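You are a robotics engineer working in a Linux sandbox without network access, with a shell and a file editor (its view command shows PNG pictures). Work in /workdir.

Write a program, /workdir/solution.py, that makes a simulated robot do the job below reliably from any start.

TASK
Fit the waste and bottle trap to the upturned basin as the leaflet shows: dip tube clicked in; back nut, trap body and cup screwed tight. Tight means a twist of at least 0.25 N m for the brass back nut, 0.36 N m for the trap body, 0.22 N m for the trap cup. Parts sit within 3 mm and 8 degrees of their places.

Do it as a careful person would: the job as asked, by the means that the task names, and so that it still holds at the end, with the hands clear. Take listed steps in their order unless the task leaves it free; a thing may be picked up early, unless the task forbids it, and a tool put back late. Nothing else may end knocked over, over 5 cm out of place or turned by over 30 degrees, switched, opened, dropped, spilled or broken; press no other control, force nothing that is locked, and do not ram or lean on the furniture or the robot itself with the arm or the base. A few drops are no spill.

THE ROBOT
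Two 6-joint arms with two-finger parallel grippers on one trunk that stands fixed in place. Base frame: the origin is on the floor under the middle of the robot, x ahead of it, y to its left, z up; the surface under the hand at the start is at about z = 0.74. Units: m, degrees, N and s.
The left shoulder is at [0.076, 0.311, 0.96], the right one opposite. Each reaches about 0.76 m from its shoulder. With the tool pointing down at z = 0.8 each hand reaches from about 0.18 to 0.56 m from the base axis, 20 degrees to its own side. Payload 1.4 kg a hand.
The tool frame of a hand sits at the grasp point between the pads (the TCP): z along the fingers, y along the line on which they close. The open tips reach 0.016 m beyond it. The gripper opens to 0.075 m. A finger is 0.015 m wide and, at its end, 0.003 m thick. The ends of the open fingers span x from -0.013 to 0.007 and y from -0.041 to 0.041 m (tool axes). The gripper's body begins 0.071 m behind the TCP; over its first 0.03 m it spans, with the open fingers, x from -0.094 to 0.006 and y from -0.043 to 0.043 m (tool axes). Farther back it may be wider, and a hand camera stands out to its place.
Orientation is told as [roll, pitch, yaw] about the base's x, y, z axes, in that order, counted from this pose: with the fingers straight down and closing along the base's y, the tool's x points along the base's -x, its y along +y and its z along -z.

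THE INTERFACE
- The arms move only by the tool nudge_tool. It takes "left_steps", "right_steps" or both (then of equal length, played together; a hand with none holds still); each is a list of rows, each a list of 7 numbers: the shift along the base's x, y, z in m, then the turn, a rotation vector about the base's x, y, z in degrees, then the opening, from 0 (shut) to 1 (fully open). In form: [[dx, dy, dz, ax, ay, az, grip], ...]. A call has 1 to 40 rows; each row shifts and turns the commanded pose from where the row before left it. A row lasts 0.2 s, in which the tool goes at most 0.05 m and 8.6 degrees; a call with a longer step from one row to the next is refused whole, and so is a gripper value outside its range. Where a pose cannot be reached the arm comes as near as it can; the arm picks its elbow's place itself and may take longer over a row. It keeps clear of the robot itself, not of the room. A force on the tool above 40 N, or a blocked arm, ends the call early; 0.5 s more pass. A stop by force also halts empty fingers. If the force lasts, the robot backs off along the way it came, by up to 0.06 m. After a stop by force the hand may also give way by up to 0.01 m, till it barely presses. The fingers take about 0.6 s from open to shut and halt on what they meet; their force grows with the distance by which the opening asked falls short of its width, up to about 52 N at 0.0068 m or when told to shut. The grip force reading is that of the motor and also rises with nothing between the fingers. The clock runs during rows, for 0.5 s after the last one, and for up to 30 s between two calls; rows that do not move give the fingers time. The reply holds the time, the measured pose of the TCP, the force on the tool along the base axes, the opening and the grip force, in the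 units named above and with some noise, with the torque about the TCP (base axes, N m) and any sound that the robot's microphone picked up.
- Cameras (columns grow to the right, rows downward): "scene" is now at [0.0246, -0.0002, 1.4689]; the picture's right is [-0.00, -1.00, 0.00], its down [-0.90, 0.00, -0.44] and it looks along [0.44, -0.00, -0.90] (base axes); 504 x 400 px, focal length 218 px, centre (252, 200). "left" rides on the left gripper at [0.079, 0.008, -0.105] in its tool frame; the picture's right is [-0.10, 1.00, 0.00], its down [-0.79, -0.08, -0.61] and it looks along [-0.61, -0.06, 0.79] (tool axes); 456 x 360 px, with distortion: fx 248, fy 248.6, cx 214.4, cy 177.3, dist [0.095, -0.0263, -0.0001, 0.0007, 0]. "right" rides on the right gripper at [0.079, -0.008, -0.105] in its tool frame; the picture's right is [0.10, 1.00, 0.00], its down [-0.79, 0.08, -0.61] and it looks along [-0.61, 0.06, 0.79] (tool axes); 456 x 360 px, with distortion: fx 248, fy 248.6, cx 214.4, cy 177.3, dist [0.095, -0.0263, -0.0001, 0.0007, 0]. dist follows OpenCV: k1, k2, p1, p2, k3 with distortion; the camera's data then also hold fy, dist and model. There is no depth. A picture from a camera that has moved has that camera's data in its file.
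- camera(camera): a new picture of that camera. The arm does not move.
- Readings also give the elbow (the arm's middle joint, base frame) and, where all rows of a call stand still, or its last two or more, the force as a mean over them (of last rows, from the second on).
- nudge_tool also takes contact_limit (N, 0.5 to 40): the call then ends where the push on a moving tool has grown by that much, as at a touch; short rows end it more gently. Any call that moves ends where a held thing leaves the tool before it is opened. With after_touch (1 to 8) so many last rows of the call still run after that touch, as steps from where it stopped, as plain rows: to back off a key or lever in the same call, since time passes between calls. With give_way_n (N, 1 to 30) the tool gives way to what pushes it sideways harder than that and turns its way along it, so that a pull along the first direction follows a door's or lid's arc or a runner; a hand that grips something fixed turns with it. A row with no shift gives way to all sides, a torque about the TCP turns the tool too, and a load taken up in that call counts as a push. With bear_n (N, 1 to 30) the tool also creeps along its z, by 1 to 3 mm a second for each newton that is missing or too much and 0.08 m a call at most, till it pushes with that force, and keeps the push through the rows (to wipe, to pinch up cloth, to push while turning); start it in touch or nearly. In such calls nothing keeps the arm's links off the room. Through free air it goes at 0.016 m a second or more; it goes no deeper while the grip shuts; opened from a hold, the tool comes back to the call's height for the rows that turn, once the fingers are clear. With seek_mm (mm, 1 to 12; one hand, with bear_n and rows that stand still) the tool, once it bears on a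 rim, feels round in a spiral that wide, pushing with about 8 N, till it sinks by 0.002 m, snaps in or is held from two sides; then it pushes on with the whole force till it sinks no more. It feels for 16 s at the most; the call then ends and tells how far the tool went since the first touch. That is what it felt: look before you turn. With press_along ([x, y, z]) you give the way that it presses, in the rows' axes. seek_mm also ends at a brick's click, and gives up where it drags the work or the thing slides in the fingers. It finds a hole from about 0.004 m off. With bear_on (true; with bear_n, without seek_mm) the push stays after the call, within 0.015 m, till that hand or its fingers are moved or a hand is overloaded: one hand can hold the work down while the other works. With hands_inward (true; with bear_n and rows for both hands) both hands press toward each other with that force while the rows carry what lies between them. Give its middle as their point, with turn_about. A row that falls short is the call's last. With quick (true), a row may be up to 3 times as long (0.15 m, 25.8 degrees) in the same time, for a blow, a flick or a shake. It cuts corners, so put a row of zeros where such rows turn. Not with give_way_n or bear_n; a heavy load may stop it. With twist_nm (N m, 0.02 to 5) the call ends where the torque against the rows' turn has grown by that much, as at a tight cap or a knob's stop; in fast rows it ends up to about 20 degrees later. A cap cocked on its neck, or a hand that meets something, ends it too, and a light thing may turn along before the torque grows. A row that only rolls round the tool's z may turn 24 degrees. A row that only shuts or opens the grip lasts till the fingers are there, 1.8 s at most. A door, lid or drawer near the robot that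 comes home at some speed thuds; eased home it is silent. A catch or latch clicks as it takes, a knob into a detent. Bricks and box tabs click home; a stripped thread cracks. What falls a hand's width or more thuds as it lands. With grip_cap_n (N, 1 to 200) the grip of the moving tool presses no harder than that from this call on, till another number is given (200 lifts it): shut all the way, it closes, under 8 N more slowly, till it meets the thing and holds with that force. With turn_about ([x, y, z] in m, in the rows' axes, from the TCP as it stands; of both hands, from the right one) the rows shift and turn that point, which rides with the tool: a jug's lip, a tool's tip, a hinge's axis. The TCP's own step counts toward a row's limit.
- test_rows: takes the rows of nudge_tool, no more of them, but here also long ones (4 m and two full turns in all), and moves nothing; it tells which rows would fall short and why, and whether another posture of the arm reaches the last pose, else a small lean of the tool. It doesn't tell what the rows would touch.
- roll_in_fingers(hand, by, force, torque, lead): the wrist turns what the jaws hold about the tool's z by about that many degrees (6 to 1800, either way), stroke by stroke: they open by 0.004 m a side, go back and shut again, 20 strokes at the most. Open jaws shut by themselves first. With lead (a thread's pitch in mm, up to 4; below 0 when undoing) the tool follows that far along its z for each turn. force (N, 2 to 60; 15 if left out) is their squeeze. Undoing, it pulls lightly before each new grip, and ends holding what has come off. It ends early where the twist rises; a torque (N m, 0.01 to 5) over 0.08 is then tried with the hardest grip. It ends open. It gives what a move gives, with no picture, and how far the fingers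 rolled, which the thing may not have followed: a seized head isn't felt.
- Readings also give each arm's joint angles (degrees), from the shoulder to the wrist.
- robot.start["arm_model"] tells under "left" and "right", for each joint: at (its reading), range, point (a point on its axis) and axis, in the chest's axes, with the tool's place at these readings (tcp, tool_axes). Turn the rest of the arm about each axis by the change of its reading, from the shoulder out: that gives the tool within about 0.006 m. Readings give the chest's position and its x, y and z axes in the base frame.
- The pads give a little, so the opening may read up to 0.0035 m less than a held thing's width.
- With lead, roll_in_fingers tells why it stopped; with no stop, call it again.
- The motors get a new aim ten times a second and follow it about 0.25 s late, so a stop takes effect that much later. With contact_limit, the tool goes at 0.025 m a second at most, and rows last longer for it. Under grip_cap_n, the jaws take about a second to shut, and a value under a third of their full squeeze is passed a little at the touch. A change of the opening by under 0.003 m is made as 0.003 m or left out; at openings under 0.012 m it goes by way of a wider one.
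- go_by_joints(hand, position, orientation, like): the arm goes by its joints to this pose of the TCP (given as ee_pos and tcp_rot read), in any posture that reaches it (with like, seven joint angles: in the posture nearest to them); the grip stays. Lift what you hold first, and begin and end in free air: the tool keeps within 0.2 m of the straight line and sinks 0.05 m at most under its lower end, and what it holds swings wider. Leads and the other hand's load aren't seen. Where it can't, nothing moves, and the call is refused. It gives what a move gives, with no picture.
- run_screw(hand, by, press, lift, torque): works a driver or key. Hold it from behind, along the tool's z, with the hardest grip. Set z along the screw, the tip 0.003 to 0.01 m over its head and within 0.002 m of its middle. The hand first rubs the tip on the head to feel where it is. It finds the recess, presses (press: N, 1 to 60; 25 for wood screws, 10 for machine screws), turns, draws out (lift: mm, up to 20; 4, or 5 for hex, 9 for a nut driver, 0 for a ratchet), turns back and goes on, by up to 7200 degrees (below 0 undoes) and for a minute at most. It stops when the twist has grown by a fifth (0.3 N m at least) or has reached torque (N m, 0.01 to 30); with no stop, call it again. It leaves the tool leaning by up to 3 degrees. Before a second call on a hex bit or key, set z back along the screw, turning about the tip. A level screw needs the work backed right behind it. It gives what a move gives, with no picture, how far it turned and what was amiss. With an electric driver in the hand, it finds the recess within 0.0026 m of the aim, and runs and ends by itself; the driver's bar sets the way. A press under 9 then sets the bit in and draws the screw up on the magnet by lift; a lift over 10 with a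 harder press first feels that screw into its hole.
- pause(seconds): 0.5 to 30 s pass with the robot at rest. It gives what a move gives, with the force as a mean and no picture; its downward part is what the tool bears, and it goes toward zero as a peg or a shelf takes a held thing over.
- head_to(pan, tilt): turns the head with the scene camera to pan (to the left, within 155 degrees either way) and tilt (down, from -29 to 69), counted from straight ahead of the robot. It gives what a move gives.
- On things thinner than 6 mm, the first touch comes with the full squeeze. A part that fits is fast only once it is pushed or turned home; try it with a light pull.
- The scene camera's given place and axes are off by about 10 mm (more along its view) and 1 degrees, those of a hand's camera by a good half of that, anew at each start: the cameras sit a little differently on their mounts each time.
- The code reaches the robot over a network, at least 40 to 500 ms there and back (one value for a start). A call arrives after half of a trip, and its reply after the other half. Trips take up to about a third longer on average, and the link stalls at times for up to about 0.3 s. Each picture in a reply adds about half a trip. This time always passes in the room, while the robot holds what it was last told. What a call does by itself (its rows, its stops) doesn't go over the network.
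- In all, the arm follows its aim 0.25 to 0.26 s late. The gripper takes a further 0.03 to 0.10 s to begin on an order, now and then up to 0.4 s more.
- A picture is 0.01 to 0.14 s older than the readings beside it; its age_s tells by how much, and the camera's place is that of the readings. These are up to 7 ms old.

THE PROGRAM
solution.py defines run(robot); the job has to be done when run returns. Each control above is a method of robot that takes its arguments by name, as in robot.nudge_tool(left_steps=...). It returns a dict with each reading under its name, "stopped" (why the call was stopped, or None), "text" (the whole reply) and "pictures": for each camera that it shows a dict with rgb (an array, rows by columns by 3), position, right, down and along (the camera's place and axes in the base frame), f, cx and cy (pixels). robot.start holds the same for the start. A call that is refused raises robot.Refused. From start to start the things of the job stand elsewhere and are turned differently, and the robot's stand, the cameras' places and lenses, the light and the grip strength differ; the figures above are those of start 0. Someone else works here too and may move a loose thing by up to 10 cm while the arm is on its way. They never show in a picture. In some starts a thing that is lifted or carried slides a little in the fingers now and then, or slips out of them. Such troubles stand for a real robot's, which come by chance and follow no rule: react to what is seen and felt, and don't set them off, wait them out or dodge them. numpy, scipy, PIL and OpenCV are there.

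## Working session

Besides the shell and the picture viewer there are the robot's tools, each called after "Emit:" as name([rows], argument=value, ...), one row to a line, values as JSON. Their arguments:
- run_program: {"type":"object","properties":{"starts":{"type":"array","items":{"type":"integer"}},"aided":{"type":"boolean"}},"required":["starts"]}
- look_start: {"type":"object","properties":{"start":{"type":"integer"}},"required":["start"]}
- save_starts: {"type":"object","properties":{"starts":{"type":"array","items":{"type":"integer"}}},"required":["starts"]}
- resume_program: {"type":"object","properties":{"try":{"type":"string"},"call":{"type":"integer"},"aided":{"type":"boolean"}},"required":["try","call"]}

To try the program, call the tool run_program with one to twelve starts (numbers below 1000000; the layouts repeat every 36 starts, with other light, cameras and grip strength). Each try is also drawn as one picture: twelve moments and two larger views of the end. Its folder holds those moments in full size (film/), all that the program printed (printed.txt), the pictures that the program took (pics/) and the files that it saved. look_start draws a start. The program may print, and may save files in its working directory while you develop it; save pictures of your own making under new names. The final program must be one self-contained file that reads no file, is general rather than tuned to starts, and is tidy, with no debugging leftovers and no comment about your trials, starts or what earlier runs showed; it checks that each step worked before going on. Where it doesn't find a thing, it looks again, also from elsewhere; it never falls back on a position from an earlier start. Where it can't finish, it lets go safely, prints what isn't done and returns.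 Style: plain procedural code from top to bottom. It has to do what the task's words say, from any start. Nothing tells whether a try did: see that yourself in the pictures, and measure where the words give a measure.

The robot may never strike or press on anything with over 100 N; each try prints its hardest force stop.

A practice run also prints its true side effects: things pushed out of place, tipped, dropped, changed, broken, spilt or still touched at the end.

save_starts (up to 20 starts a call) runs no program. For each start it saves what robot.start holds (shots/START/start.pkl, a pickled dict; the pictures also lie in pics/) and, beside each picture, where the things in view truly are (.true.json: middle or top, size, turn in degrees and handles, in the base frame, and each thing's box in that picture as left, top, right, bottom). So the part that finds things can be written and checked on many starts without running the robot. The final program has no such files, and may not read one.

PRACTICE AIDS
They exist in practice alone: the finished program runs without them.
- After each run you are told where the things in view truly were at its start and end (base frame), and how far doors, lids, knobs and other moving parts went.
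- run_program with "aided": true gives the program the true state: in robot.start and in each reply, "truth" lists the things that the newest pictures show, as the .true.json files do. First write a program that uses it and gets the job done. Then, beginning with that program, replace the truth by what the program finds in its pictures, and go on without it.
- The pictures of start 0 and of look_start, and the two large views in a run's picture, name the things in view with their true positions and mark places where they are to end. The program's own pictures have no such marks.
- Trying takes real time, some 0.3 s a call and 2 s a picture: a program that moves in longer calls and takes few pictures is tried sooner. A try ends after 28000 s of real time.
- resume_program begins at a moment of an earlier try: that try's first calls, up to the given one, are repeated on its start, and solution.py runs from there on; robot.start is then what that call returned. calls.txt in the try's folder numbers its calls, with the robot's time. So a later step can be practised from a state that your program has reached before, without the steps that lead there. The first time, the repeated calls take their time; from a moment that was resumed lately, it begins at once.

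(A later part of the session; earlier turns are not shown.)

```bash
cd /workdir; cat src/s5_grasp.py src/s6_handle.py
```

```text
# ---------------------------------------------------------------- choosing a grasp

ACROSS = dict(rubber=0.059, white=0.059, red=0.04, blue=0.06, collar=0.058, nut=0.053, body=0.052, tube=0.032, cup=0.06)
SQUEEZED = dict(rubber=0.046, red=0.024, blue=0.0348)  # soft rings are held by pressing them oval
PAST_RAILS = 0.029  # fingers that reach down beside the rails shut no farther
FORCE = dict.fromkeys(ACROSS, 15) | dict(nut=20, body=30, tube=20)
# heights over a part's foot: of the pinch, and of the fingertips with the best choice first
PINCH = dict(rubber=0.003, white=0.0015, red=0.0015, blue=0.002, collar=0.012, nut=0.0075, body=0.066, tube=0.066, cup=0.028)
TIPS = dict(rubber=(-0.005, -0.002, 0.001), white=(-0.005, -0.002, 0.0005), red=(-0.005, -0.002, 0.0005), blue=(-0.005, -0.0025),
            collar=(0.005,), nut=(0.003,), body=(0.0607,), tube=(0.058,), cup=(0.018,))
# heights of a part's foot: on its seat, and level with the top of what is fitted before it
SEAT = {'first rubber': 0.81, 'collar': 0.816, 'second rubber': 0.836, 'white': 0.8418, 'nut': 0.8445, 'red': 0.8693,
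        'body': 0.8595, 'tube': 0.876, 'blue': 0.9178, 'cup': 0.921}
TOP = dict.fromkeys(SEAT, WASTE_TOP) | dict(tube=0.93, blue=0.956, cup=0.956)
HEADING = 20  # degrees from the arm's bearing at which parts are set on the waste
BLADE_EDGE = np.array([(x, 0, z) for z in np.arange(16, -17, -2)
                       for x in (7, np.interp(z, [-16, -8, 0, 8, 16], [-29, -24, -19, -12, -6]))]) / 1000


def pinch_pose(name, foot, heading, tilt, tips):
    """Tool poses round an upright part, with the fingertips that far above its foot."""
    R, t = tilted(heading, tilt), np.radians(tilt) + 0 * np.asarray(heading)
    x = 0.0055 * np.sin(t)
    z = (0.0165 * np.cos(t) + 0.0068 * abs(np.sin(t)) - PINCH[name] + tips - x * np.sin(t)) / np.cos(t)
    return foot + UP * PINCH[name] - apply(R, np.stack([x, 0 * x, z], -1)), R


def upright_grasps(name, c, A):
    """Tool poses, the width they close on, their style, their cost, and the part's pose as it goes with them."""
    headings = np.arange(30, 360, 60) if name == 'nut' else np.arange(0, 360, 10)
    heading, tilt, choice, short = combine(headings, [*range(-40, 51, 5), 53, 56], range(len(TIPS[name])), (0, 0.006))
    p, R = pinch_pose(name, -short[:, None] * yawed(heading)[..., 0], heading, tilt, np.take(TIPS[name], choice.astype(int)))
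    turned = A @ yawed(heading * (not SYMMETRY[name]))
    return (c + p @ A.T, A @ R, np.full(len(p), ACROSS[name]), tilt + 1000 * choice, 4 * choice + 1500 * short,
            np.tile(c, (len(p), 1)), turned)


def end_grasps(c, A, end, inward, across, length):
    """Like upright_grasps, for one end of a part on its side: the fingers lean toward the part and roll round it."""
    lean, roll, flip = combine([0, 15, 30, 40, 50, 58], range(-48, 49, 12), (0, 1))
    inward = unit(at_height(inward, 0))
    R = tilted(yaw_of(inward) + 180 * flip, lean * (1 - 2 * flip))
    edge = BLADE_EDGE @ np.swapaxes(R, 1, 2)
    rise = -0.008 - edge[..., 2].min(1)
    reach = np.where(edge[..., 2] + rise[:, None] < 0.014, edge @ inward, -1).max(1)
    rolled = turn(np.radians(roll)[:, None] * inward)
    p = end + apply(rolled, rise[:, None] * UP + (length - reach)[:, None] * inward)
    return (p, rolled @ R, np.full(len(p), across), lean + 100 * flip + 1e6 * (end @ [1, 2, 0]), (roll / 15) ** 2 + abs(lean - 40) / 20 + flip / 10,
            np.tile(c, (len(p), 1)), np.tile(A, (len(p), 1, 1)))


def part_ends(name, c, A):
    """The ends by which a part on its side can be taken; the first one lets it be stood up."""
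    axis, top = A[:, 2], c + A[:, 2] * HEIGHT[name]
    if name == 'body':
        return [(c, A, top, -axis, 0.052, 0.0105), (c, A, c, axis, 0.054, 0.017),
                (c, A, c + A @ [0.058, 0, 0.039] + UP * 0.002, -A[:, 0], 0.035, 0.02)]
    other_way = [(top, A * [-1, 1, -1], c, axis, ACROSS[name], 0.028)] if name == 'tube' else []
    return [(c, A, top, -axis, ACROSS[name], 0.028), *other_way]


def lying_grasps(name, c, A):
    return [np.concatenate(v) for v in zip(*[end_grasps(*end) for end in part_ends(name, c, A)])]


def opening_for(across):
    return min(OPEN, across + 0.017)


def posture_cost(hand, p, R, rises=(0, 0.045)):
    free = np.min([ease(hand, p + UP * rise, R) for rise in rises], 0)
    return np.where(free > 1, 0.5 * (10 - free).clip(0), np.inf)


def room_cost(hand, key, p, R, across):
    """What it costs in lack of room to have the open and the shut fingers at these poses."""
    qs, cost = solve(hand, p, R), np.zeros(len(p))
    for size in np.unique(across):
        these = across == size
        near, ground = room(hand, qs[these], hand_points(opening_for(size)))
        shut = hand_points(max(SQUEEZED.get(kind(key), size - 0.002), PAST_RAILS + 0.002))
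        ground = np.minimum(ground, gap_to_ground(in_room(shut[shut[:, 3] == 0], p[these], R[these])).min(1))
        arm = np.min(np.add(room(hand, qs[these], shut[shut[:, 3] > 0], [key]), [[0], [0.012]]), 0)
        cost[these] = 2000 * (0.005 - near).clip(0) + 3000 * (0.002 - ground).clip(0) + 500 * (0.024 - arm).clip(0)
    return cost


def grasps(hand, key):
    """The best grasp of each style by which a hand can take a part where it is."""
    name, (c, A) = kind(key), S['things'][key]
    options = (lying_grasps if is_lying(A) else upright_grasps)(name, c, A)
    cost = options[4] + posture_cost(hand, *options[:2])
    p, R, across, style, _, c, A, cost = [v[np.isfinite(cost)] for v in (*options, cost)]
    if not len(p):
        return []
    cost += room_cost(hand, key, p, R, across) + 0.01 * abs(wrap(heading_of(R) - bearing(hand, p)))
    for failed in S['failed']:
        cost += 6 * (np.einsum('nij,ij->n', R, failed) > 2.9)
    best = [np.flatnonzero(style == s)[cost[style == s].argmin()] for s in np.unique(style)]
    return [dict(hand=hand, cost=cost[i], across=across[i], part=(c[i], A[i]), hold=((c[i] - p[i]) @ R[i], R[i].T @ A[i]))
            for i in best]


def tool_at(hold, c, A):
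    """The tool pose at which a part that is held like this has the pose (c, A)."""
    R = A @ hold[1].T
    return c - R @ hold[0], R


def tool_over(hold, foot, heading):
    """The tool pose with this heading at which the held part stands upright at foot."""
    up = hold[1][:, 2]
    R = tilted(heading, np.degrees(np.arctan2(-up[0], -up[2])))
    R = turn(np.cross(R @ up, UP)) @ R
    return foot - R @ hold[0], R


def fitting_cost(hand, key, hold):
    """How awkward it is to set a part on the waste when it is held like this."""
    axis = S['things']['waste'][0]
    p, R = tool_over(hold, at_height(axis, SEAT[key]), bearing(hand, axis) + HEADING + np.array([10, 0, -20]))
    tilt = np.degrees(np.arctan2(-hold[1][0, 2], -hold[1][2, 2]))
    return 2 * posture_cost(hand, p, R, (0, TOP[key] + 0.04 - SEAT[key])).max() + ((tilt - 15) / 10) ** 2


def best_tilts(key):
    """For each hand, the cost and the tilt of the grasp that would suit the waste best."""
    name, best = kind(key), {}
    for hand in SIDE:
        holds = [(tilt, *pinch_pose(name, np.zeros(3), 0, tilt, TIPS[name][0])) for tilt in range(0, 56, 5)]
        best[hand] = min((fitting_cost(hand, key, (-p @ R, R.T)), tilt) for tilt, p, R in holds)
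    return best


def free_spots(key):
    """Places where a part can be put down, and how much each lacks in room."""
    X = GRID[::5, ::5].reshape(-1, 3)
    c, A = S['board']
    gap = np.min([gap_to_things(X + UP * 0.005, [key]), on_grid(S['edge'], X) + 0.015,
                  np.linalg.norm((abs((X - c) @ A)[:, :2] - BOARD).clip(0), axis=1)], 0)
    wanted = 0.095 if kind(key) in ('body', 'collar', 'tube') else 0.075
    return X[gap > wanted - 0.035], 250 * (wanted - gap[gap > wanted - 0.035]).clip(0)


def spread(spots, cost, count):
    """The cheapest spots that are not too near each other, with their costs."""
    cost, chosen = cost.copy(), []
    while np.isfinite(cost).any() and len(chosen) < count:
        chosen.append((spots[cost.argmin()], cost.min()))
        cost[apart(spots, chosen[-1][0]) < 0.05] = np.inf
    return chosen


def destinations(key):
    """Poses on the table from which a part would be easy to go on with, and their costs."""
    name, (c, A), (spots, cost) = kind(key), S['things'][key], free_spots(key)
    cost, Y = cost + 4 * apart(spots, c), yawed(np.arange(0, 360, 15))
    onward = np.min([awkward + posture_cost(hand, *pinch_pose(name, spots, bearing(hand, spots), tilt, TIPS[name][-1]))
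                     + 20 * abs(apart(spots, SHOULDER[hand]) - 0.33 - 0.003 * tilt)
                     for hand, (awkward, tilt) in best_tilts(key).items()], 0)
    drop = UP * max(0, 0.001 - TIPS[name][0])
    poses = [(spot + drop, A1, total) for spot, total in spread(spots, cost + onward.clip(0, 60), 40) for A1 in Y]
    if is_lying(A):
        c0, A0 = lying_at(name, np.zeros(3), 0)
        p0, R0, _, _, usual, _, _ = end_grasps(*part_ends(name, c0, A0)[0])
        p0, R0 = p0[usual.argmin()], R0[usual.argmin()]
        reach = np.min([abs(apart(spots, shoulder) - 0.45) for shoulder in SHOULDER.values()], 0)
        for spot, total in spread(spots, cost + 40 * reach, 20):
            spot = at_height(spot, 0)
            onward = np.min([posture_cost(hand, spot + Y @ p0, Y @ R0) + abs(wrap(heading_of(Y @ R0) - bearing(hand, spot))) / 10
                             for hand in SIDE], 0)
            poses += zip(spot + Y @ c0, Y @ A0, total + onward + 25)
    return [np.array(v) for v in zip(*poses)]


def plan_shift(key, options):
    """The best of these grasps for moving a part to a better place, with that place: (cost, grasp, c, A)."""
    poses, moves = destinations(key), []
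    for grasp in sorted(options, key=lambda g: g['cost'])[:50] if poses else ():
        hand, (c, A, cost) = grasp['hand'], poses
        if moves and grasp['cost'] + cost.min() > min(move[0] for move in moves):
            break
        p, R = tool_at(grasp['hold'], c, A)
        cost = cost + posture_cost(hand, p, R) + 100 * (R[:, 2, 2] + 0.5).clip(0) + 0.01 * abs(wrap(heading_of(R) - bearing(hand, p)))
        best = np.argsort(cost)[:40]
        best = best[np.isfinite(cost[best])]
        if len(best):
            parked = S['things'].pop(key)
            total = grasp['cost'] + cost[best] + room_cost(hand, key, p[best], R[best], np.full(len(best), grasp['across']))
            S['things'][key] = parked
            moves.append((total.min(), grasp, c[best[total.argmin()]], A[best[total.argmin()]]))
    return min(moves, key=lambda move: move[0], default=(np.inf, None, None, None))


def plan_move(key):
    """How to take a part, and where to put it down first if it can't go straight to the waste."""
    options = [grasp for hand in SIDE for grasp in grasps(hand, key)]
    lying = is_lying(S['things'][key][1])
    direct = [(g['cost'] + fitting_cost(g['hand'], key, g['hold']), g) for g in options if not lying]
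    cost, grasp = min(direct, key=lambda d: d[0], default=(np.inf, None))
    place = None
    if cost > 15:
        shifted = plan_shift(key, options)
        if shifted[0] + 15 < cost:
            cost, grasp, *place = shifted
    if cost > 150:
        raise RuntimeError(f'the {key} is out of reach')
    R = tool_at(grasp['hold'], *grasp['part'])[1]  # dev
    say(' plan', key, grasp['hand'], 'cost %.0f/%.0f tilt %.0f hd %.0f' % (cost, grasp['cost'], lean_of(R[:, 2]) * np.sign(-R[2, 0]), wrap(heading_of(R) - bearing(grasp['hand'], grasp['part'][0]))), *(['->', mm(place[0][:2]), 'lying' if is_lying(place[1]) else 'up'] if place else []))  # dev
    return grasp, place
# ---------------------------------------------------------------- taking and putting down

def held_shape(hand):
    name = kind(S['held'][hand][0])
    oval = name in SQUEEZED and width(hand) < ACROSS[name] - 0.005
    flat = (width(hand) + (-0.0006 if name == 'red' else 0.0005)) / ACROSS[name] if oval else 1
    return [dict(s, oval=np.array([1, flat, 1])) for s in SHAPE[name]]


def held_pose(hand):
    (p, R), (_, c, A) = pose(hand), S['held'][hand]
    return p + R @ c, R @ A


def check_held(hand, view=None, deep=0.0007):
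    """See how the part sits in the fingers. Gives by how many degrees it has tipped in them."""
    key, c, A = S['held'][hand]
    name, view = kind(key), view or look(hand)
    p, R = view['p'], view['R']
    own = dict(view, eye=(view['eye'] - p) @ R, axes=view['axes'] @ R)
    others = [(shape, (c1 - p) @ R, R.T @ A1) for shape, c1, A1 in stack() if apart(c1, p) < 0.05]
    pad = np.array([0, 0, 0.01])
    for tips, span, deep in (((0, -3.5, 3.5), 0.006, deep), ((0, -12, 12, -25, 25, -40, 40), 0.018, 0.005)):
        poses = [(pad + Y @ (c - pad), Y @ A) for Y in turn(np.radians(tips)[:, None] * [0, 1, 0])]
        fit = locate(own, name, poses, span, ([0.004, 0.0008, 0.004], [1.5, 5, 3], deep), others, held_shape(hand))
        if fit['match'] > 0.5:
            break
    seen = fit['match'] > 0.3 and colour_fits(own, name, fit)
    tipped = np.degrees(np.arccos(min(1, fit['A'][:, 2] @ A[:, 2])))
    say('  held', view['n'], '%.2f' % fit['match'], mm(fit['c'] - c), 'tip %.1f w %.1f' % (tipped, width(hand) * 1e3), '' if seen else fit.get('dbg2', 'unseen'))  # dev
    if width(hand) < S['across'] - 0.006 and not (seen and name in SQUEEZED):
        S['lost at'] = held_pose(hand)[0]
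        del S['held'][hand]
        raise RuntimeError(f'the {key} slipped out of the fingers')
    if seen:
        S['held'][hand] = key, fit['c'], fit['A']
    return tipped * seen


def squeeze_for(name):
    """The opening that holds a soft ring: narrower each time it has been left behind."""
    return SQUEEZED[name] - 0.0012 * np.clip(len(S['failed']) - 1, 0, 3)


def close_on(hand, key, across, least=0.0):
    """Shut the fingers on a part, and note how it is held."""
    name, (p, R) = kind(key), pose(hand)
    opening = max(squeeze_for(name), least) if name in SQUEEZED else 0
    if name == 'blue':  # only a slow grip stops exactly, and the fingers must still pass the tube
        set_grip(hand, opening + 0.009)
        set_grip(hand, opening, 4, 7)
    reached = set_grip(hand, opening, FORCE[name], 6)
    if min(abs(reached - across), abs(reached - (opening or across))) > 0.0045:
        say('  bad width', width(hand))  # dev
        set_grip(hand, opening_for(across))
        return False
    c, A = S['things'].pop(key)
    if name in SQUEEZED:
        A = A @ yawed(yaw_of(A.T @ R[:, 1]) - 90)
    S['held'][hand], S['across'] = (key, (c - p) @ R, R.T @ A), across
    return True


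def let_go(hand, rise):
    key = S['held'][hand][0]
    S['things'][key] = held_pose(hand)
    del S['held'][hand]
    set_grip(hand, opening_for(S['across']))
    S['touched'] += 1
    if rise:
        lift(hand, rise)


def reach_over(key):
    """Plan a move and bring the hand over the part, till the part is seen where the plan took it to be."""
    for _ in range(5):
        if key not in S['things']:
            find_again(key, S['lost at'])
        grasp, place = plan_move(key)
        hand, (c, A) = grasp['hand'], grasp['part']
        S['things'][key], S['visit'] = (c, A), S['visit'] + 1
        S['grip'][hand] = opening_for(grasp['across']) / OPEN
        p, R = tool_at(grasp['hold'], c, A)
        back = at_height(unit(at_height(R[:, 0], 0)) * np.array([0.025, 0.012, 0])[:, None], 0.045)
        move_to(hand, p + back[(ease(hand, p + back, np.tile(R, (3, 1, 1))).clip(None, 3)).argmax()], R)
        if not sight(look(hand), key, 0.03):
            S['lost at'] = S['things'].pop(key)[0]
        elif apart(S['things'][key][0], c) < 0.012 and np.linalg.norm(turn_of(S['things'][key][1] @ A.T)) < 0.2:
            return grasp, place
    raise RuntimeError(f'the {key} does not stay where it is seen')


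def pick(key, grasp):
    hand, name = grasp['hand'], kind(key)
    straight = 0.025 if is_lying(S['things'][key][1]) else HEIGHT[name] - TIPS[name][0]
    p, R = tool_at(grasp['hold'], *S['things'][key])
    bias = stroke(hand, p + UP * 0.015, R, p, max(0, straight - 0.015))
    if not sight(look(hand), key, 0.01):
        lift(hand, 0.04)
        raise RuntimeError(f'the {key} is no longer under the hand')
    p, R = tool_at(grasp['hold'], *S['things'][key])
    fingers = in_room(finger_points(grasp['across']), p, R)
    touch = min(gap_to_ground(fingers).min(), distance(SHAPE['basin'], *S['things']['basin'], fingers).min()) < 0.0015
    S['failed'].append(R)
    for higher in (0, 0.0025):
        if come_to(hand, p + UP * (0.003 * touch + higher), R, p, straight, 0.6 * bias, 0.0014) > 0.004:
            lift(hand, 0.05)
            raise RuntimeError(f'the hand does not get down to the {key}')
        if touch:
            spiral(hand, 0, 0.0045)
        if close_on(hand, key, grasp['across'], 0 if touch else PAST_RAILS):
            break
    else:
        lift(hand, 0.05)
        raise RuntimeError(f'the fingers missed the {key}')
    _, c, A = S['held'][hand]
    S['held'][hand] = key, c + [0, grasp['hold'][0][1] - c[1], 0], A
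    if name == 'red' and not touch:
        go(hand, p + UP * 0.009, R, step=0.005, rest=0)
        set_grip(hand, squeeze_for(name), FORCE[name])
    over_stack = (TOP[key] + 0.02 - (p + R @ c)[2]) * (apart(p, on_axis(0)) < 0.05)
    go(hand, p + UP * max(0.05, over_stack), R, step=0.007)
    check_held(hand, deep=0.0015)
    S['failed'].pop()


def put_down(hand, c, A):
    key = S['held'][hand][0]
    p, R = tool_at(S['held'][hand][1:], c, A)
    move_to(hand, p + UP * 0.045, R)
    check_held(hand)
    p, R = tool_at(S['held'][hand][1:], c, A)
    come_to(hand, p + UP * 0.004, R, c, 0, 0.6 * stroke(hand, p + UP * 0.016, R, c), 0.0025)
    spiral(hand, 0, 0.0055)
    let_go(hand, 0.05)
    S['things'][key] = laid_flat(kind(key), *S['things'][key])


def set_aside(hand):
    """Put what a hand holds down on a free spot."""
    key, c, A = S['held'][hand]
    S['things'][key] = held_pose(hand)[0], np.eye(3)
    _, grasp, *place = plan_shift(key, [dict(hand=hand, cost=0, across=S['across'], hold=(c, A))])
    del S['things'][key]
    if not grasp:
        raise RuntimeError(f'there is no room to put the {key} down')
    put_down(hand, *place)


def sits_firmly(hand):
    """Whether a part is still deep and straight enough in the fingers to be fitted."""
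    key, c, A = S['held'][hand]
    height, tips = HEIGHT[kind(key)], ((finger_points(width(hand))[:, :3] - c) @ A[:, 2]).min()
    return height - tips > min(0.005, height / 2) and fitting_cost(hand, key, (c, A)) < 100


def take(key):
    """Get a part into a hand that can fit it, standing it up or passing it over on the way. Gives that hand."""
    for _ in range(5):
        grasp, place = reach_over(key)
        pick(key, grasp)
        if not place:
            return grasp['hand']
        put_down(grasp['hand'], *place)
    raise RuntimeError(f'no good grasp of the {key} was found')


def look_for(key, place, span=0.1):
    """Look round a place on the table, and on the basin if that is near."""
    name, view, basin = kind(key), view_of(place, 0.28), on_axis(SEAT['first rubber'])
    if view and recognise(view, {key: ways_to_rest(name, place, True)}, span):
        return True
    on_basin = [(c + UP * (basin[2] - 0.006 - TABLE), A) for c, A in ways_to_rest(name, basin, True)]
    view = apart(place, basin) < 0.2 and view_of(basin, 0.26)
    return view and recognise(view, {key: on_basin}, 0.1)


def find_again(key, last):
    """Look for a part on the waste and round its last place, then where the head sees something, then everywhere."""
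    say(' find again', key)  # dev
    S['visit'] += 1
    if last is not None:
        last, on_board = at_height(last, TABLE), level_at(last) == RAIL_TOP
        for side in (50, -45, 0) if apart(last, on_axis(0)) < 0.06 else ():
            view = look_at(nearer_hands(last)[0], on_axis(TOP[key]), 0.16, side, 45)
            if view and recognise(view, {key: ways_to_hang(key)}, 0.025):
                return
        if not on_board and look_for(key, last):
            return
    overview()
    if last is not None and on_board:
        S['things'][key] = at_height(last, RAIL_TOP), np.eye(3)
        moved = follow_board()
        last = S['things'].pop(key)[0]
        if look_for(key, last, 0.04 if moved else 0.1):
            return
    everywhere = sorted(GRID[25:150:35, 60:-60:40].reshape(-1, 3), key=lambda p: apart(p, on_axis(0) if last is None else last))
    for place in likely_places()[:5] + everywhere:
        if look_for(key, place):
            return
    raise RuntimeError(f'the {key} was not found')
```

```bash
cd /workdir; awk '/== nut/{f=1} f' runs/072_start0/log.txt | cut -c1-150 | head -40; echo; awk '/== nut/{f=1} f' runs/072_start6/log.txt | cut -c1-150 | head -32
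```

```text
== nut call 143 t363
 plan nut right cost 3/1 tilt -15 hd -113 -> [440.0 -300.0] up
  seen 53 nut 0.59 0.64 raw z 742.2 lean 1.8 [206.3 -5.3 740.6] {off -2 -0 1 y-32/25}
 plan nut right cost 11/9 tilt -15 hd -68 -> [440.0 -300.0] up
  seen 54 nut 0.67 0.71 raw z 742.8 lean 1.1 [205.4 -4.7 741.1] {off -3 0 2 y-32/26}
  seen 55 nut 0.60 0.75 raw z 741.6 lean 1.1 [206.8 -4.3 740.7] {off -1 1 1 y-32/26}
    OFF [-0.8 3.2 4.6] [ 0.1  0.9  0.3 -1.1  0.6  0.6]
 TROUBLE the hand does not get down to the nut
== retry nut call 154 t400
 plan nut right cost 16/15 tilt -15 hd -67 -> [440.0 -300.0] up
  seen 56 nut 0.66 0.72 raw z 742.6 lean 0.8 [206.7 -3.8 741.0] {off -1 1 1 y-32/26}
  seen 57 nut 0.63 0.74 raw z 741.5 lean 1.1 [207.0 -4.3 740.7] {off -1 1 1 y-32/26}
    OFF [-0.5 3.2 4.5] [ 0.1  0.8  0.3 -1.2  0.3  0.5]
 TROUBLE the hand does not get down to the nut
== retry nut call 164 t426
 plan nut left cost 16/13 tilt -25 hd 121 -> [340.0 -160.0] up
   !! c168 left hand out of reach, approached as far as the arm can: row 23 (row 23: the arm would meet the robot's body; short by 0.026 m and 4.0 deg
  seen 58 nut 0.54 0.57 raw z 744.1 lean 2.2 [202.7 -13.6 740.4] {off -5 -9 1 y-32/28}
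   !! c170 left hand out of reach, approached as far as the arm can: row 1 (row 1: the arm would meet the robot's body; short by 0.012 m and 4.0 degre
  seen 59 nut 0.61 0.62 raw z 753.3 lean 1.0 [202.6 -12.0 743.0] {off -5 -7 4 y-32/26}
   !! c172 left hand out of reach, approached as far as the arm can: row 1 (row 1: the arm would meet the robot's body; short by 0.019 m and 5.0 degre
   !! c173 left hand out of reach, approached as far as the arm can: row 1 (row 1: the arm would meet the robot's body; short by 0.038 m and 8.0 degre
   !! c174 left hand out of reach, approached as far as the arm can: row 1 (row 1: the arm would meet the robot's body; short by 0.039 m and 8.0 degre
    OFF [7.2 1.2 35.2] [-1.4  1.4 -0.1 -1.4  0.1 -1.4]
 TROUBLE the hand does not get down to the nut
== retry nut call 175 t447
 plan nut right cost 15/13 tilt -10 hd -67 -> [440.0 -300.0] up
  NOT seen 60 nut 0.40 0.06 None {off -5 -7 4 y-32/26}
 find again nut
  nothing 61 at [202.6 -12.0 740.0] 0.66 0.43 False None
  nothing 63 at [372.0 -528.0 740.0] 0.08 -0.62 False None
  nothing 64 at [588.0 -420.0 740.0] 0.12 -0.41 False None
  nothing 65 at [620.0 40.0 740.0] 0.18 0.04 False None
  nothing 66 at [220.0 -8.0 740.0] 0.63 0.43 False None
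  nothing 67 at [432.0 -528.0 740.0] 0.22 -1.23 False None
  nothing 68 at [200.0 20.0 740.0] 0.67 0.39 False None
   !! c201 left hand out of reach, approached as far as the arm can: row 1 (row 1: the arm would meet the robot's body; short by 0.003 m and 0.0 degre
   !! c202 right hand out of reach, approached as far as the arm can: row 15 (row 15: the arm would meet the other arm; short by 0.005 m and 1.0 degre
  nothing 69 at [200.0 -140.0 740.0] 0.16 -0.22 False None
  nothing 70 at [340.0 20.0 740.0] 0.11 0.60 False None

== nut call 181 t444
 plan nut left cost 4/0 tilt 35 hd -41
  seen 64 nut 0.70 0.99 raw z 744.3 lean 1.5 [268.1 -270.3 741.6] {off -17 -7 2 y-91/29}
   !! c184 stopped in row 4 (left hand): the force on the tool passed its limit at 40 N (the readings are from after the stop)
  seen 65 nut 0.63 0.92 raw z 744.2 lean 1.1 [267.7 -271.1 742.2] {off -14 -8 3 y-91/30}
    OFF [-12.8 23.2 -3.2] [-0.4  1.4 -1.4 -0.6 -1.   1.4]
 TROUBLE the hand does not get down to the nut
== retry nut call 194 t497
 plan nut left cost 2/0 tilt 30 hd 10
  seen 66 nut 0.36 0.71 raw z 741.5 lean 5.9 [243.7 -260.3 740.1] {off -12 -7 1 y-68/13}
 plan nut left cost 16/4 tilt 50 hd -65
  seen 67 nut 0.62 0.77 raw z 743.9 lean 1.1 [246.2 -266.3 741.6] {off -10 -13 2 y-68/-3}
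 plan nut right cost 12/3 tilt 45 hd 76
  NOT seen 68 nut 0.30 0.52 None {off -10 -13 2 y-68/-3}
 find again nut
  nothing 69 at [246.2 -266.3 740.0] 0.62 0.39 False None
  nothing 71 at [256.0 -256.0 740.0] 0.69 0.38 False None
  nothing 72 at [636.0 152.0 740.0] 0.12 0.03 False None
  nothing 73 at [472.7 144.5 804.2] 0.57 0.60 False None
  nothing 74 at [632.0 -328.0 740.0] 0.17 -0.38 False None
  nothing 75 at [412.0 -436.0 740.0] 0.25 -1.71 False None
  nothing 76 at [472.0 -436.0 740.0] 0.18 -0.51 False None
  nothing 77 at [200.0 -300.0 740.0] 0.70 0.38 False None
  nothing 78 at [340.0 -300.0 740.0] 0.42 0.13 False None
  nothing 79 at [200.0 -140.0 740.0] 0.28 -1.73 False None
  nothing 80 at [340.0 -140.0 740.0] 0.01 0.00 False None
  nothing 81 at [200.0 -460.0 740.0] 0.12 -1.43 False None
  nothing 82 at [340.0 -460.0 740.0] 0.01 0.00 False None
  nothing 83 at [480.0 -300.0 740.0] 0.01 0.00 False None
  nothing 84 at [480.0 -140.0 740.0] 0.02 -0.13 False None
  nothing 85 at [200.0 20.0 740.0] 0.18 -1.30 False None
  nothing 86 at [340.0 20.0 740.0] 0.06 0.60 False None
```

```bash
cd /workdir; cat src/s3_room.py
```

```text
# ---------------------------------------------------------------- room for the arm

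CELL = 0.004
GRID = np.stack(np.meshgrid(np.arange(0.1, 0.86, CELL), np.arange(-0.86, 0.86, CELL), [TABLE], indexing='ij'), -1)[:, :, 0]
BLADE = [(16, -6, 7, 3), (12, -8, 7, 3), (8, -12, 7, 3.5), (0, -19, 7, 4.5), (-8, -24, 7, 5.5), (-16, -29, 7, 6.5),
         (-30, -38, 8, 11), (-44, -50, 9, 15), (-58, -62, 10, 18)]  # a finger in mm: z, from x, to x, thickness
BALLS = ([(x, y, z, 14) for x in (-80, -56, -32, -8) for y in (-32, -11, 11, 32) for z in (-85, -100)]
         + [(-93, y, z, 4) for y in (-42, 0, 42) for z in (-73, -100)]
         + [(-44, 0, -125, 42), (-44, 0, -166, 42), (40, 0, -118, 18), (76, 8, -120, 22), (76, -8, -120, 22)])
HULL = np.array([(0, 0, 0, 20), (71, 0, -120, 24), (-44, 0, -60, 68), (-44, 0, -166, 54), (-44, 30, -90, 34),
                 (-44, -30, -90, 34)]) / 1000
BOARD = np.array([0.125, 0.092])  # half its length and width
ROW, RAIL = 0.046, 0.011  # a row of washers from the board's middle, a rail from its row's middle


def finger_points(opening):
    """Points on the fingers: x, y, z, radius."""
    return np.array([(x, side * (opening * 500 + y), z, 0) for z, x0, x1, thickness in BLADE
                     for x in np.linspace(x0, x1, 4) for y in (0, thickness) for side in (1, -1)]) / 1000


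def hand_points(opening):
    """The fingers' points, and balls that fill the gripper and its camera."""
    return np.vstack([finger_points(opening), np.array(BALLS) / 1000])


def part_points(name, c, A):
    """Small balls on a part's outside."""
    a = np.arange(8) * np.pi / 4
    rims = [s['origin'] + np.c_[r * np.cos(a), r * np.sin(a), 0 * a + z] @ s['axes'].T for s in SHAPE[name]
            for r in [s['P'][:, 0].max()] for z in np.linspace(s['P'][:, 1].min(), s['P'][:, 1].max(), 3)]
    X = c + np.concatenate(rims) @ A.T
    return np.c_[X, np.full(len(X), 0.002)]


def load_points(hand):
    """The hand as it is now, with what it holds."""
    points = hand_points(width(hand))
    if hand in S['held']:
        key, c, A = S['held'][hand]
        points = np.vstack([points, part_points(kind(key), c, A)])
    return points


def in_room(points, p, R):
    return p[..., None, :] + points[:, :3] @ np.swapaxes(R, -1, -2)


def on_grid(values, X):
    i, j = [((X[..., k] - GRID[0, 0, k]) / CELL + 0.5).astype(int).clip(0, GRID.shape[k] - 1) for k in (0, 1)]
    return values[i, j]


def gap_to_ground(X):
    """Distance from the table, the washer board and its rails."""
    c, A = S['board']
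    along, across, height = np.moveaxis(abs((X - c) @ A), -1, 0)
    board = np.maximum(np.maximum(along - BOARD[0], across - BOARD[1]), height - 0.006)
    rails = np.maximum(np.maximum(along - BOARD[0], abs(abs(across - ROW) - RAIL) - 0.0028), height - 0.014)
    return np.minimum(X[..., 2] - TABLE, np.minimum(board, rails))


def gap_to_things(X, skip=()):
    """Distance from the known parts and from everything else that stands on the table."""
    gap = np.min([np.hypot(on_grid(away, X), (X[..., 2] - top).clip(0)) for away, top in S['clutter']], 0)
    for key, (c, A) in S['things'].items():
        near = apart(X, c) < (0.24 if key == 'basin' else 0.18)
        if key not in skip and near.any():
            gap[near] = np.minimum(gap[near], distance(SHAPE[kind(key)], c, A, X[near]))
    return gap


def room(hand, qs, points, skip=()):
    """Clearance of the given points of the hand, and of the forearm, in each posture."""
    X = in_room(points, *true_pose(hand, qs))
    elbow, wrist, _ = arm_points(hand, qs + joint_error(qs, S['errors'][hand]))
    forearm = np.stack([elbow + (wrist - elbow) * u for u in (0.4, 0.6, 0.8, 1)], -2)
    X, radii = np.concatenate([X, forearm], -2), np.r_[points[:, 3], [0.04] * 4]
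    return (gap_to_things(X, skip) - radii).min(-1), (gap_to_ground(X) - radii).min(-1)


def clear_of_trunk(hand, q):
    """Whether the hand stays off the plate that carries the arms, and off its own arm's foot."""
    X = in_room(HULL, *forward(hand, q))
    plate = np.stack([X[..., 0] - 0.166, abs(X[..., 1]) - 0.432, abs(X[..., 2] - 0.84) - 0.0185], -1)
    gap = np.minimum(np.linalg.norm(plate.clip(0), axis=-1), apart(X, SHOULDER[hand]) - 0.065) - HULL[:, 3]
    return (gap.min(-1) > 0.009) & (-SIDE[hand] * q[..., 0] < np.radians(75))


def ease(hand, p, R):
    """Degrees of joint travel in hand at a pose; below zero where it cannot be taken."""
    q = solve(hand, p, R)
    return np.where(clear_of_trunk(hand, q), margin(q), np.minimum(margin(q), -1))


def way_to(hand, q1):
    """Postures that lead to q1, with the shoulder raised as far as it takes to clear everything."""
    q0, points, best = joints(hand), load_points(hand), (-np.inf, None)
    for raised in np.radians([0, 6, 12, 20, 30, 42, 56]):
        over = [np.r_[q[0], max(q[1] - raised, min(q[1], -0.6)), q[2:]] for q in (q0, q1)]
        corners = [q0, *over, q1]
        legs = [np.linspace(a, b, int(np.degrees(abs(b - a).max()) / 2) + 2) for a, b in zip(corners, corners[1:])]
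        qs = np.vstack(legs)
        gaps = np.minimum(*room(hand, qs, points))
        gone = np.degrees(np.r_[0, np.cumsum(abs(np.diff(qs, axis=0)).max(1))])
        need = np.minimum(0.03, np.minimum(gaps[0] + gone * 0.001, gaps[-1] + (gone[-1] - gone) * 0.001) - 0.002)
        score = min((gaps - need).min(), 0) - 0.002 * (~clear_of_trunk(hand, qs)).sum() - raised * 1e-4
        if score > best[0]:
            best = score, np.vstack([np.vstack([leg[3::3], leg[-1:]]) for leg in legs])
        if score > -0.001:
            break
    say('   way score %.3f' % best[0]) if best[0] < -0.005 else None  # dev
    return best[1]


def travel(hand, q):
    """Swing an arm to a posture, once the other one is out of the way."""
    for other in S['out'] - {hand}:
        park(other)
    S['out'].add(hand)
    for _ in range(2):
        if follow(hand, way_to(hand, q)) or not S['reply']['stopped']:
            return
    raise RuntimeError(f'the {hand} arm is held up')


def move_to(hand, p, R):
    travel(hand, solve(hand, p, R))


def park(hand):
    follow(hand, way_to(hand, np.radians([65 * SIDE[hand], -10, 100, 80, 90, 0])))
    S['out'].discard(hand)


def look_at(hand, target, reach, side=0, slant=0):
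    """A picture of a place from about that far, that many degrees round it and that far off the vertical."""
    gaze = unit(np.array([-0.25, 0.45, 0.93] if hand in S['held'] else [-0.37, 0, 0.93]))
    turns, tilts, reaches = combine(np.arange(-90, 91, 15), np.arange(-30, 56, 5), [reach, reach + 0.04])
    R = tilted(bearing(hand, target) + turns, tilts)
    eye = target - reaches[:, None] * (R @ gaze)
    p = eye - R @ S['mount'][hand][0]
    free, gaps = ease(hand, p, R), np.minimum(*room(hand, solve(hand, p, R), load_points(hand)))
    sight = target + (eye - target)[:, None] * np.linspace(0.2, 0.8, 7)[:, None]
    hidden = distance(SHAPE['basin'], *S['things']['basin'], sight).min(1) < 0.02
    cost = (abs(lean_of(R @ gaze) - slant) + 0.3 * abs(turns - side) + 200 * (reaches - reach) + 30 * hidden
            + 3 * (8 - free).clip(0) + 2000 * (0.035 - gaps).clip(0))
    cost[(free < 2) | (gaps < 0.01)] = np.inf
    if np.isinf(cost.min()):
        return None
    move_to(hand, p[cost.argmin()], R[cost.argmin()])
    return look(hand)
```

```bash
cd /workdir; cat src/s4_find.py
```

```text
# ---------------------------------------------------------------- finding things

WASTE_TOP = 0.872
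RAIL_TOP = 0.754
CLOSE = 0.008  # a thing that is known to within this is looked at again from nearly the same place
ON_BOARD = {'first rubber': (0.09, -ROW), 'white': (0, -ROW), 'second rubber': (-0.09, -ROW), 'red': (0.05, ROW),
            'blue': (-0.05, ROW)}
LOOSE = ('collar', 'nut', 'body', 'tube', 'cup')
HEIGHT = dict(rubber=0.006, white=0.003, red=0.003, blue=0.004, collar=0.02, nut=0.011, body=0.071, tube=0.08, cup=0.048)
SYMMETRY = dict.fromkeys(HEIGHT, 0) | dict(collar=360, nut=60, body=360)  # degrees after which a part looks the same
AXIS_HEIGHT, DROOP = dict(body=0.0294, tube=0.016, cup=0.03), dict(body=-12.5, tube=0, cup=0)  # of parts on their side


def overview(tilt=55):
    """A picture of the whole table from the head, with the arms out of the way."""
    for hand in sorted(S['out']):
        park(hand)
    S['reply'] = S['robot'].head_to(pan=0, tilt=tilt)
    note(S['reply'])  # dev
    reply = S['robot'].camera(camera='scene')
    view = make_view(reply['pictures']['scene'])
    keep_picture(view, reply)  # dev
    S['head'] = read_table(dict(view, eye=view['eye'] + S['head shift']))


def board_shadow(view):
    (c, A), covered = S['board'], np.zeros(view['grey'].shape, np.uint8)
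    corners = c + np.array([(1, 1), (1, -1), (-1, -1), (-1, 1)]) * (BOARD + 0.004) @ A[:, :2].T + UP * 0.006
    rim = np.linspace(corners, np.roll(corners, 1, 0), 12).reshape(-1, 3)
    rim = rim[(rim - view['eye']) @ view['axes'][2] > 0.03]
    if len(rim) > 2:
        cv2.fillConvexPoly(covered, cv2.convexHull(np.round(project(view, rim)).astype(np.int32)), 1)
    return covered


def read_table(view):
    """Adds to a view what differs from the table's green, and where neither the basin nor the board covers it."""
    rows, columns = np.indices(view['grey'].shape)
    X = on_level(view, np.dstack([columns, rows]), TABLE)
    area = (abs(X[..., 0] - 0.45) < 0.3) & (abs(X[..., 1]) < 0.8) & (view['free'] > 0)
    bare = np.ones_like(area)
    if 'basin' in S['things']:
        sight_lines = X[..., None, :] + (view['eye'] - X)[..., None, :] * np.linspace(0.02, 0.7, 12)[:, None]
        bare = (distance(SHAPE['basin'], *S['things']['basin'], sight_lines).min(-1) > 0.008) & (board_shadow(view) == 0)
    return dict(view, off=off_table(view, area), bare=bare)


def from_above(values, height=0.0):
    """A map of the head's picture, laid out on the grid of the table."""
    return sample(values.astype(np.float32), project(S['head'], GRID + UP * height))


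def ring_mean(values, inner, outer):
    r = np.hypot(*np.mgrid[-40:41, -40:41]) * CELL
    kernel = ((r >= inner) & (r <= outer)).astype(np.float32)
    return cv2.filter2D(values, -1, kernel / kernel.sum())


def wooden():
    tan = S['head']['warm'] - S['head']['cool']
    return from_above((tan - np.median(tan[S['head']['off'] < 0.5]) > 0.2) & (S['head']['off'] > 2), 0.008)


def find_basin():
    steel, green = from_above(S['head']['off'] > 0.9, 0.02) * (1 - wooden()), from_above(S['head']['off'] < 0.9)
    score = (ring_mean(steel, 0, 0.115) + ring_mean(green, 0.14, 0.16)) * (abs(GRID[..., 0] - 0.48) < 0.24)
    say('basin', mm(GRID.reshape(-1, 3)[score.argmax()]), '%.2f' % score.max())  # dev
    return at_height(GRID.reshape(-1, 3)[score.argmax()], WASTE_TOP) if score.max() > 1.1 else None


def find_board():
    """The washer board's middle and axes, either way round."""
    boards, wood = [], cv2.morphologyEx((wooden() > 0.5).astype(np.uint8), cv2.MORPH_CLOSE, np.ones((5, 5)))
    for contour in cv2.findContours(wood, cv2.RETR_EXTERNAL, cv2.CHAIN_APPROX_NONE)[0]:
        box = cv2.boxPoints(cv2.minAreaRect(contour))[:, ::-1] * CELL + GRID[0, 0, :2]
        short, long = sorted([box[1] - box[0], box[2] - box[1]], key=np.linalg.norm)
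        sizes = np.array([np.linalg.norm(long), np.linalg.norm(short), cv2.contourArea(contour) * CELL ** 2])
        wrong = abs(sizes / [*2 * BOARD, 4 * BOARD.prod()] - 1).sum()
        boards.append((wrong, np.r_[box.mean(0), TABLE], yawed(yaw_of(long))))
    wrong, *board = min(boards, key=lambda b: b[0], default=(1, None))
    say('board', mm(board[0]), '%.0f %.2f' % (yaw_of(board[1][:, 0]), wrong)) if wrong < 1 else None  # dev
    return board if wrong < 0.5 else None


def find_basin_and_board():
    basin, board = find_basin(), find_board()
    if basin is None or board is None:
        return False
    (middle, A), head = board, S['head']
    grey_rings = ring_mean(from_above(head['cool'] - head['warm'] + head['light'], 0.015), 0.022, 0.031)
    if on_grid(grey_rings, middle + A[:, 1] * ROW) > on_grid(grey_rings, middle - A[:, 1] * ROW):
        A = A @ yawed(180)
    S['board'] = middle, A
    S['things'].update(basin=(basin, np.eye(3)), waste=(basin, np.eye(3)))
    for key, place in ON_BOARD.items():
        S['things'][key] = at_height(middle + A[:, :2] @ place, RAIL_TOP), np.eye(3)
    return True


def follow_board():
    """Whether the head sees the board elsewhere than it was; the washers on it have then gone with it."""
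    (c0, A0), (c, A) = S['board'], find_board() or S['board']
    Y = yawed(wrap(2 * yaw_of(A0.T @ A[:, 0])) / 2)
    moved = apart(c, c0) > 0.025 or abs(yaw_of(Y[:, 0])) > 8
    if moved:
        move_board(c - c0, Y)
    return moved


def unexplained():
    """The pixels of the head's picture that show something other than the table, the board and the known parts."""
    head, known = S['head'], board_shadow(S['head'])
    for key, (c, A) in S['things'].items():
        known |= shadow(head, SHAPE[kind(key)], c, A)
    return (head['off'] > 1) & (cv2.dilate(known, np.ones((7, 7))) == 0)


def map_clutter():
    """Note where the table is not free. Things at its back may be as tall as the leaflets."""
    green = from_above(S['head']['off'] < 1) > 0.5
    green = cv2.morphologyEx(green.astype(np.uint8), cv2.MORPH_OPEN, np.ones((5, 5)))
    table = np.zeros_like(green)
    cv2.fillConvexPoly(table, cv2.convexHull(cv2.findNonZero(green)), 1)
    table = np.maximum.accumulate(cv2.erode(table, np.ones((7, 7))), 0)
    taken = cv2.morphologyEx((from_above(unexplained()) > 0.5) * table, cv2.MORPH_OPEN, np.ones((3, 3)))
    count, blobs = cv2.connectedComponents(taken)
    large = (np.bincount(blobs.ravel(), minlength=count) * CELL ** 2 > 0.025)[blobs] * taken
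    small, big, tall, S['edge'] = [cv2.distanceTransform(1 - cells, cv2.DIST_L2, 5) * CELL
                                   for cells in (taken, large, large * (GRID[..., 0] > 0.58), 1 - table)]
    S['clutter'] = [(small, TABLE + 0.06), (big, 0.875), (tall, 1.01)]


def likely_places():
    """Places where the head sees something small that is not yet known, the likeliest first."""
    taken = from_above(unexplained(), 0.012)
    score = np.minimum(ring_mean(taken, 0, 0.032), 0.6) - 0.8 * ring_mean(taken, 0.055, 0.075) + 0.1 * ring_mean(taken, 0, 0.04)
    score *= np.where(S['clutter'][1][0] > 0, 1, 0.5) * (S['edge'] > 0)
    score *= (np.minimum(*[apart(GRID, shoulder) for shoulder in SHOULDER.values()]) < 0.78) & (abs(GRID[..., 1]) < 0.7)
    places = []
    while score.max() > 0.1 and len(places) < 12:
        places.append(GRID.reshape(-1, 3)[score.argmax()] + UP * 0.012)
        say('  likely', mm(places[-1][:2]), '%.2f' % score.max()) if DEV['quiet'] else None  # dev
        score[apart(GRID, places[-1]) < 0.055] = 0
    return places


def nearer_hands(p):
    return sorted(SIDE, key=lambda hand: apart(p, SHOULDER[hand]))


def lying_at(name, middle, yaw, side=1):
    """The pose of a long part on its side. side: 1 with the trap body's outlet to the left of its axis, else -1."""
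    z = yawed(yaw)[:, 0]
    x = np.cross(UP, z) * side
    A = turn(z * side * np.radians(DROOP[name])) @ np.c_[x, np.cross(z, x), z]
    return at_height(middle, TABLE + AXIS_HEIGHT[name]) - z * HEIGHT[name] / 2, A


def laid_flat(name, c, A):
    """The resting pose on the table that is nearest to this one."""
    if is_lying(A):
        return lying_at(name, middle_of(name, c, A), yaw_of(A[:, 2]), -1 if A[2, 1] < 0 else 1)
    return at_height(c, TABLE), yawed(yaw_of(A[:, 0]))


def ways_to_rest(name, place, fallen=False):
    """Poses in which a part may lie on the table or the board: as it is laid out, or also as it may fall."""
    yaws, sides = range(0, SYMMETRY[name] or 1, 20), (1, -1) if fallen and name == 'body' else (1,)
    upright = [(at_height(place, level_at(place)), yawed(yaw)) for yaw in yaws]
    if name not in DROOP or name == 'cup' and not fallen:
        return upright
    lying = [lying_at(name, place, yaw, side) for yaw in range(0, 180 if name == 'tube' else 360, 15) for side in sides]
    return lying + upright * fallen


def ways_to_hang(key):
    """Poses in which a part may have stuck on the waste."""
    name = kind(key)
    leans = [np.eye(3)] + [turn(np.radians(lean) * v) for lean in (12, 26) for v in yawed(np.arange(0, 360, 60))[..., 0]]
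    return [(on_axis(z), B @ yawed(yaw)) for z in (SEAT[key] + 0.003, TOP[key] - 0.008)
            for B in leans[:7 if SYMMETRY[name] else None] for yaw in range(0, SYMMETRY[name] or 1, 30)]


def is_perched(c, A):
    """Whether a part lies otherwise than flat on the table or the board."""
    return 10 < lean_of(A[:, 2]) < 70 or apart(c, S['things']['basin'][0]) < 0.115


def middle_of(name, c, A):
    return c + A[..., 2] * HEIGHT[name] / 2


def is_lying(A):
    return lean_of(A[:, 2]) > 45


def colour_fits(view, name, fit):
    """Whether the pixels that a fit covers have the part's colour."""
    core = (shadow(view, fit['shape'], fit['c'], fit['A']) > 0) & (view['free'] > 0)
    if core.sum() < 30:
        return False
    around = (cv2.dilate(core.astype(np.uint8), np.ones((15, 15))) > core) & (view['free'] > 0)
    tan, light = [np.median(v[core]) - np.median(v[around]) for v in (view['warm'] - view['cool'], view['light'])]
    fit['dbg2'] = tan, light  # dev
    return dict(nut=tan > 0.3, rubber=light < -0.1, white=light > -0.05, blue=tan < -0.2, red=True).get(name, tan < 0.3)


def believable(view, name, fit):
    return fit['match'] > 0.3 and fit['agreement'] > 0.55 and fit['seen'] > 25 and colour_fits(view, name, fit)


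def level_at(place):
    """The height at which a thing rests there: on the table, or on the rails of the board."""
    c, A = S['board']
    return RAIL_TOP if (abs((place - c) @ A)[:2] < BOARD).all() else TABLE


def note_place(view, key, fit):
    """Take a fit as the place of a resting part, and learn about the arm from it."""
    name, c, A = kind(key), fit['c'], fit['A']
    label, trust = f'{key} {S["visit"]}', fit['match'] + 0.3
    if is_perched(c, A):
        S['things'][key] = c, A
    elif is_lying(A):
        middle = learn(view, label, middle_of(name, c, A), TABLE + AXIS_HEIGHT[name], trust)
        A = placed(view)['R'] @ view['R'].T @ A
        S['things'][key] = laid_flat(name, middle - A[:, 2] * HEIGHT[name] / 2, A)
    else:
        c = learn(view, label, c, level_at(c), trust, A[:, 2])
        S['things'][key] = c, yawed(yaw_of(placed(view)['R'] @ view['R'].T @ A[:, 0]))
    say('  seen', view['n'], key, '%.2f %.2f' % (fit['match'], fit['agreement']), 'raw z %.1f lean %.1f' % (fit['c'][2] * 1e3, lean_of(fit['A'][:, 2])), mm(c), true_off(key))  # dev


def move_board(shift, Y=np.eye(3), but=None):
    middle, axes = S['board']
    for key, (c, A) in S['things'].items():
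        if key in ON_BOARD and key != but and level_at(c) == RAIL_TOP:
            S['things'][key] = middle + shift + Y @ (c - middle), Y @ A
    S['board'] = middle + shift, Y @ axes


def sight(view, key, span):
    """Find a resting part again, near its last place and about as it was turned."""
    name, (c, A) = kind(key), S['things'][key]
    view = read_table(view) if name in LOOSE else view
    middle, turns = middle_of(name, c, A), (0, -15, 15) if SYMMETRY[name] or is_lying(A) else (0,)
    fit = locate(view, name, [helix(c, A, middle, degrees, 0) for degrees in turns], span, (0.015, 4, span / 2), stack())
    if not believable(view, name, fit):
        say('  NOT seen', view['n'], key, '%.2f %.2f' % (fit['match'], fit['agreement']), fit.get('dbg2'), true_off(key))  # dev
        return False
    note_place(view, key, fit)
    shift = at_height(S['things'][key][0] - c, 0)
    if key in ON_BOARD and level_at(c) == RAIL_TOP and np.linalg.norm(shift) < 0.03:
        move_board(shift, but=key)
    return True


def recognise(view, choices, span):
    """Which of these parts, each with its possible poses, is in the picture. Notes where it is."""
    found, table = [], read_table(view)
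    for key, poses in choices.items():
        name = kind(key)
        seen = table if name in LOOSE else view
        fit = locate(seen, name, poses, span, (0.02, 6, 0.014), stack())
        middle = middle_of(name, fit['c'], fit['A'])
        known = any(np.linalg.norm((middle - middle_of(kind(k), *S['things'][k])) * [1, 1, 3]) < 0.03
                    for k in S['things'] if kind(k) in HEIGHT and (k not in S['fitted'] or kind(k) == name))
        if believable(seen, name, fit) and not known and fit['match'] > 0.42 * is_perched(fit['c'], fit['A']):
            found.append((fit['match'] + fit['agreement'], key, fit))
    say('  nothing', view['n'], 'at', mm(poses[0][0]), '%.2f %.2f' % (fit['match'], fit['agreement']), known, fit.get('dbg2')) if not found else None  # dev
    if found:
        note_place(view, *max(found, key=lambda f: f[0])[1:])
    return bool(found)


def view_of(place, reach):
    for hand in nearer_hands(place):
        view = look_at(hand, place, reach)
        if view:
            return view


def on_axis(z):
    """The point of the waste's axis at this height, allowing for how high the waste was last seen to be."""
    return S['things']['waste'][0] + UP * np.asarray(z - WASTE_TOP)[..., None]


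def stack(but=None):
    """The shapes of the waste and of what is fitted on it."""
    return [(SHAPE[kind(key)], *S['things'][key]) for key in ['waste', *S['fitted']] if key != but]


def set_axis(c):
    """The waste is here, and with it the basin and all that is fitted."""
    shift = c - S['things']['waste'][0]
    for key in ['basin', 'waste', *S['fitted']]:
        S['things'][key] = S['things'][key][0] + shift, S['things'][key][1]


def note_axis(view, point, level, trust, normal=None):
    """Take a sighting of a point on the waste's axis. Without trust it only moves the axis, and teaches nothing."""
    expected = at_height(S['things']['waste'][0], level)
    if np.linalg.norm(np.cross(unit(point - view['eye']), expected - view['eye'])) > 0.012 and S['surveyed']:
        S['touched'] += 1
    if trust:
        point = learn(view, f'waste {S["touched"]}', point, level, trust, normal)
    set_axis(point + UP * (WASTE_TOP - level))


def sight_waste(view, span):
    """Find the waste's axis by its bore. Within a short span its distance is taken as known."""
    close = span < CLOSE
    fit = find_bore(view, S['things']['waste'][0], span, 0.00005 if close else 0.02)
    found = fit['match'] > 0.45 and abs(fit['c'][2] - WASTE_TOP) < 0.035
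    before = S['things']['waste'][0]  # dev
    if found:
        note_axis(view, fit['c'], WASTE_TOP, 0 if close else max(0.3, fit['whole'] ** 2))
    say('  waste', view['n'], view['hand'], '%.2f %.2f' % (fit['match'], fit['whole']), mm(S['things']['waste'][0] - before), 'z %.1f raw %.1f' % (S['things']['waste'][0][2] * 1e3, fit['c'][2] * 1e3), 'b %.2f' % S['errors'][view['hand']][12])  # dev
    return found


def survey():
    """Find everything, and learn how far each arm is from where it reads to be."""
    for tilt in (55, 48, 62):
        overview(tilt)
        if find_basin_and_board():
            break
    else:
        raise RuntimeError('the basin and the washer board were not found')
    map_clutter()
    places, from_head, seen = likely_places(), S['things']['waste'][0], 0
    for hand in SIDE:
        for reach, side, slant in ((0.22, 0, 25), (0.15, 60, 45), (0.15, -60, 45), (0.14, 0, 50)):
            view = look_at(hand, S['things']['waste'][0], reach, side, slant)
            seen += bool(view and sight_waste(view, 0.06 if reach > 0.2 else 0.03))
    if seen < 2:
        raise RuntimeError('the waste was not found')
    S['surveyed'] = True
    shift = S['head shift'] = at_height(S['things']['waste'][0] - from_head, 0)
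    S['head']['eye'] = S['head']['eye'] + shift
    move_board(shift)
    for place in places[:len(LOOSE) + 1]:
        missing = [key for key in LOOSE if key not in S['things']]
        view = missing and view_of(place + shift, 0.22)
        if view:
            recognise(view, {key: ways_to_rest(key, place + shift) for key in missing}, 0.04)
    for key in LOOSE:
        if key not in S['things']:
            find_again(key, None)
    map_clutter()
```

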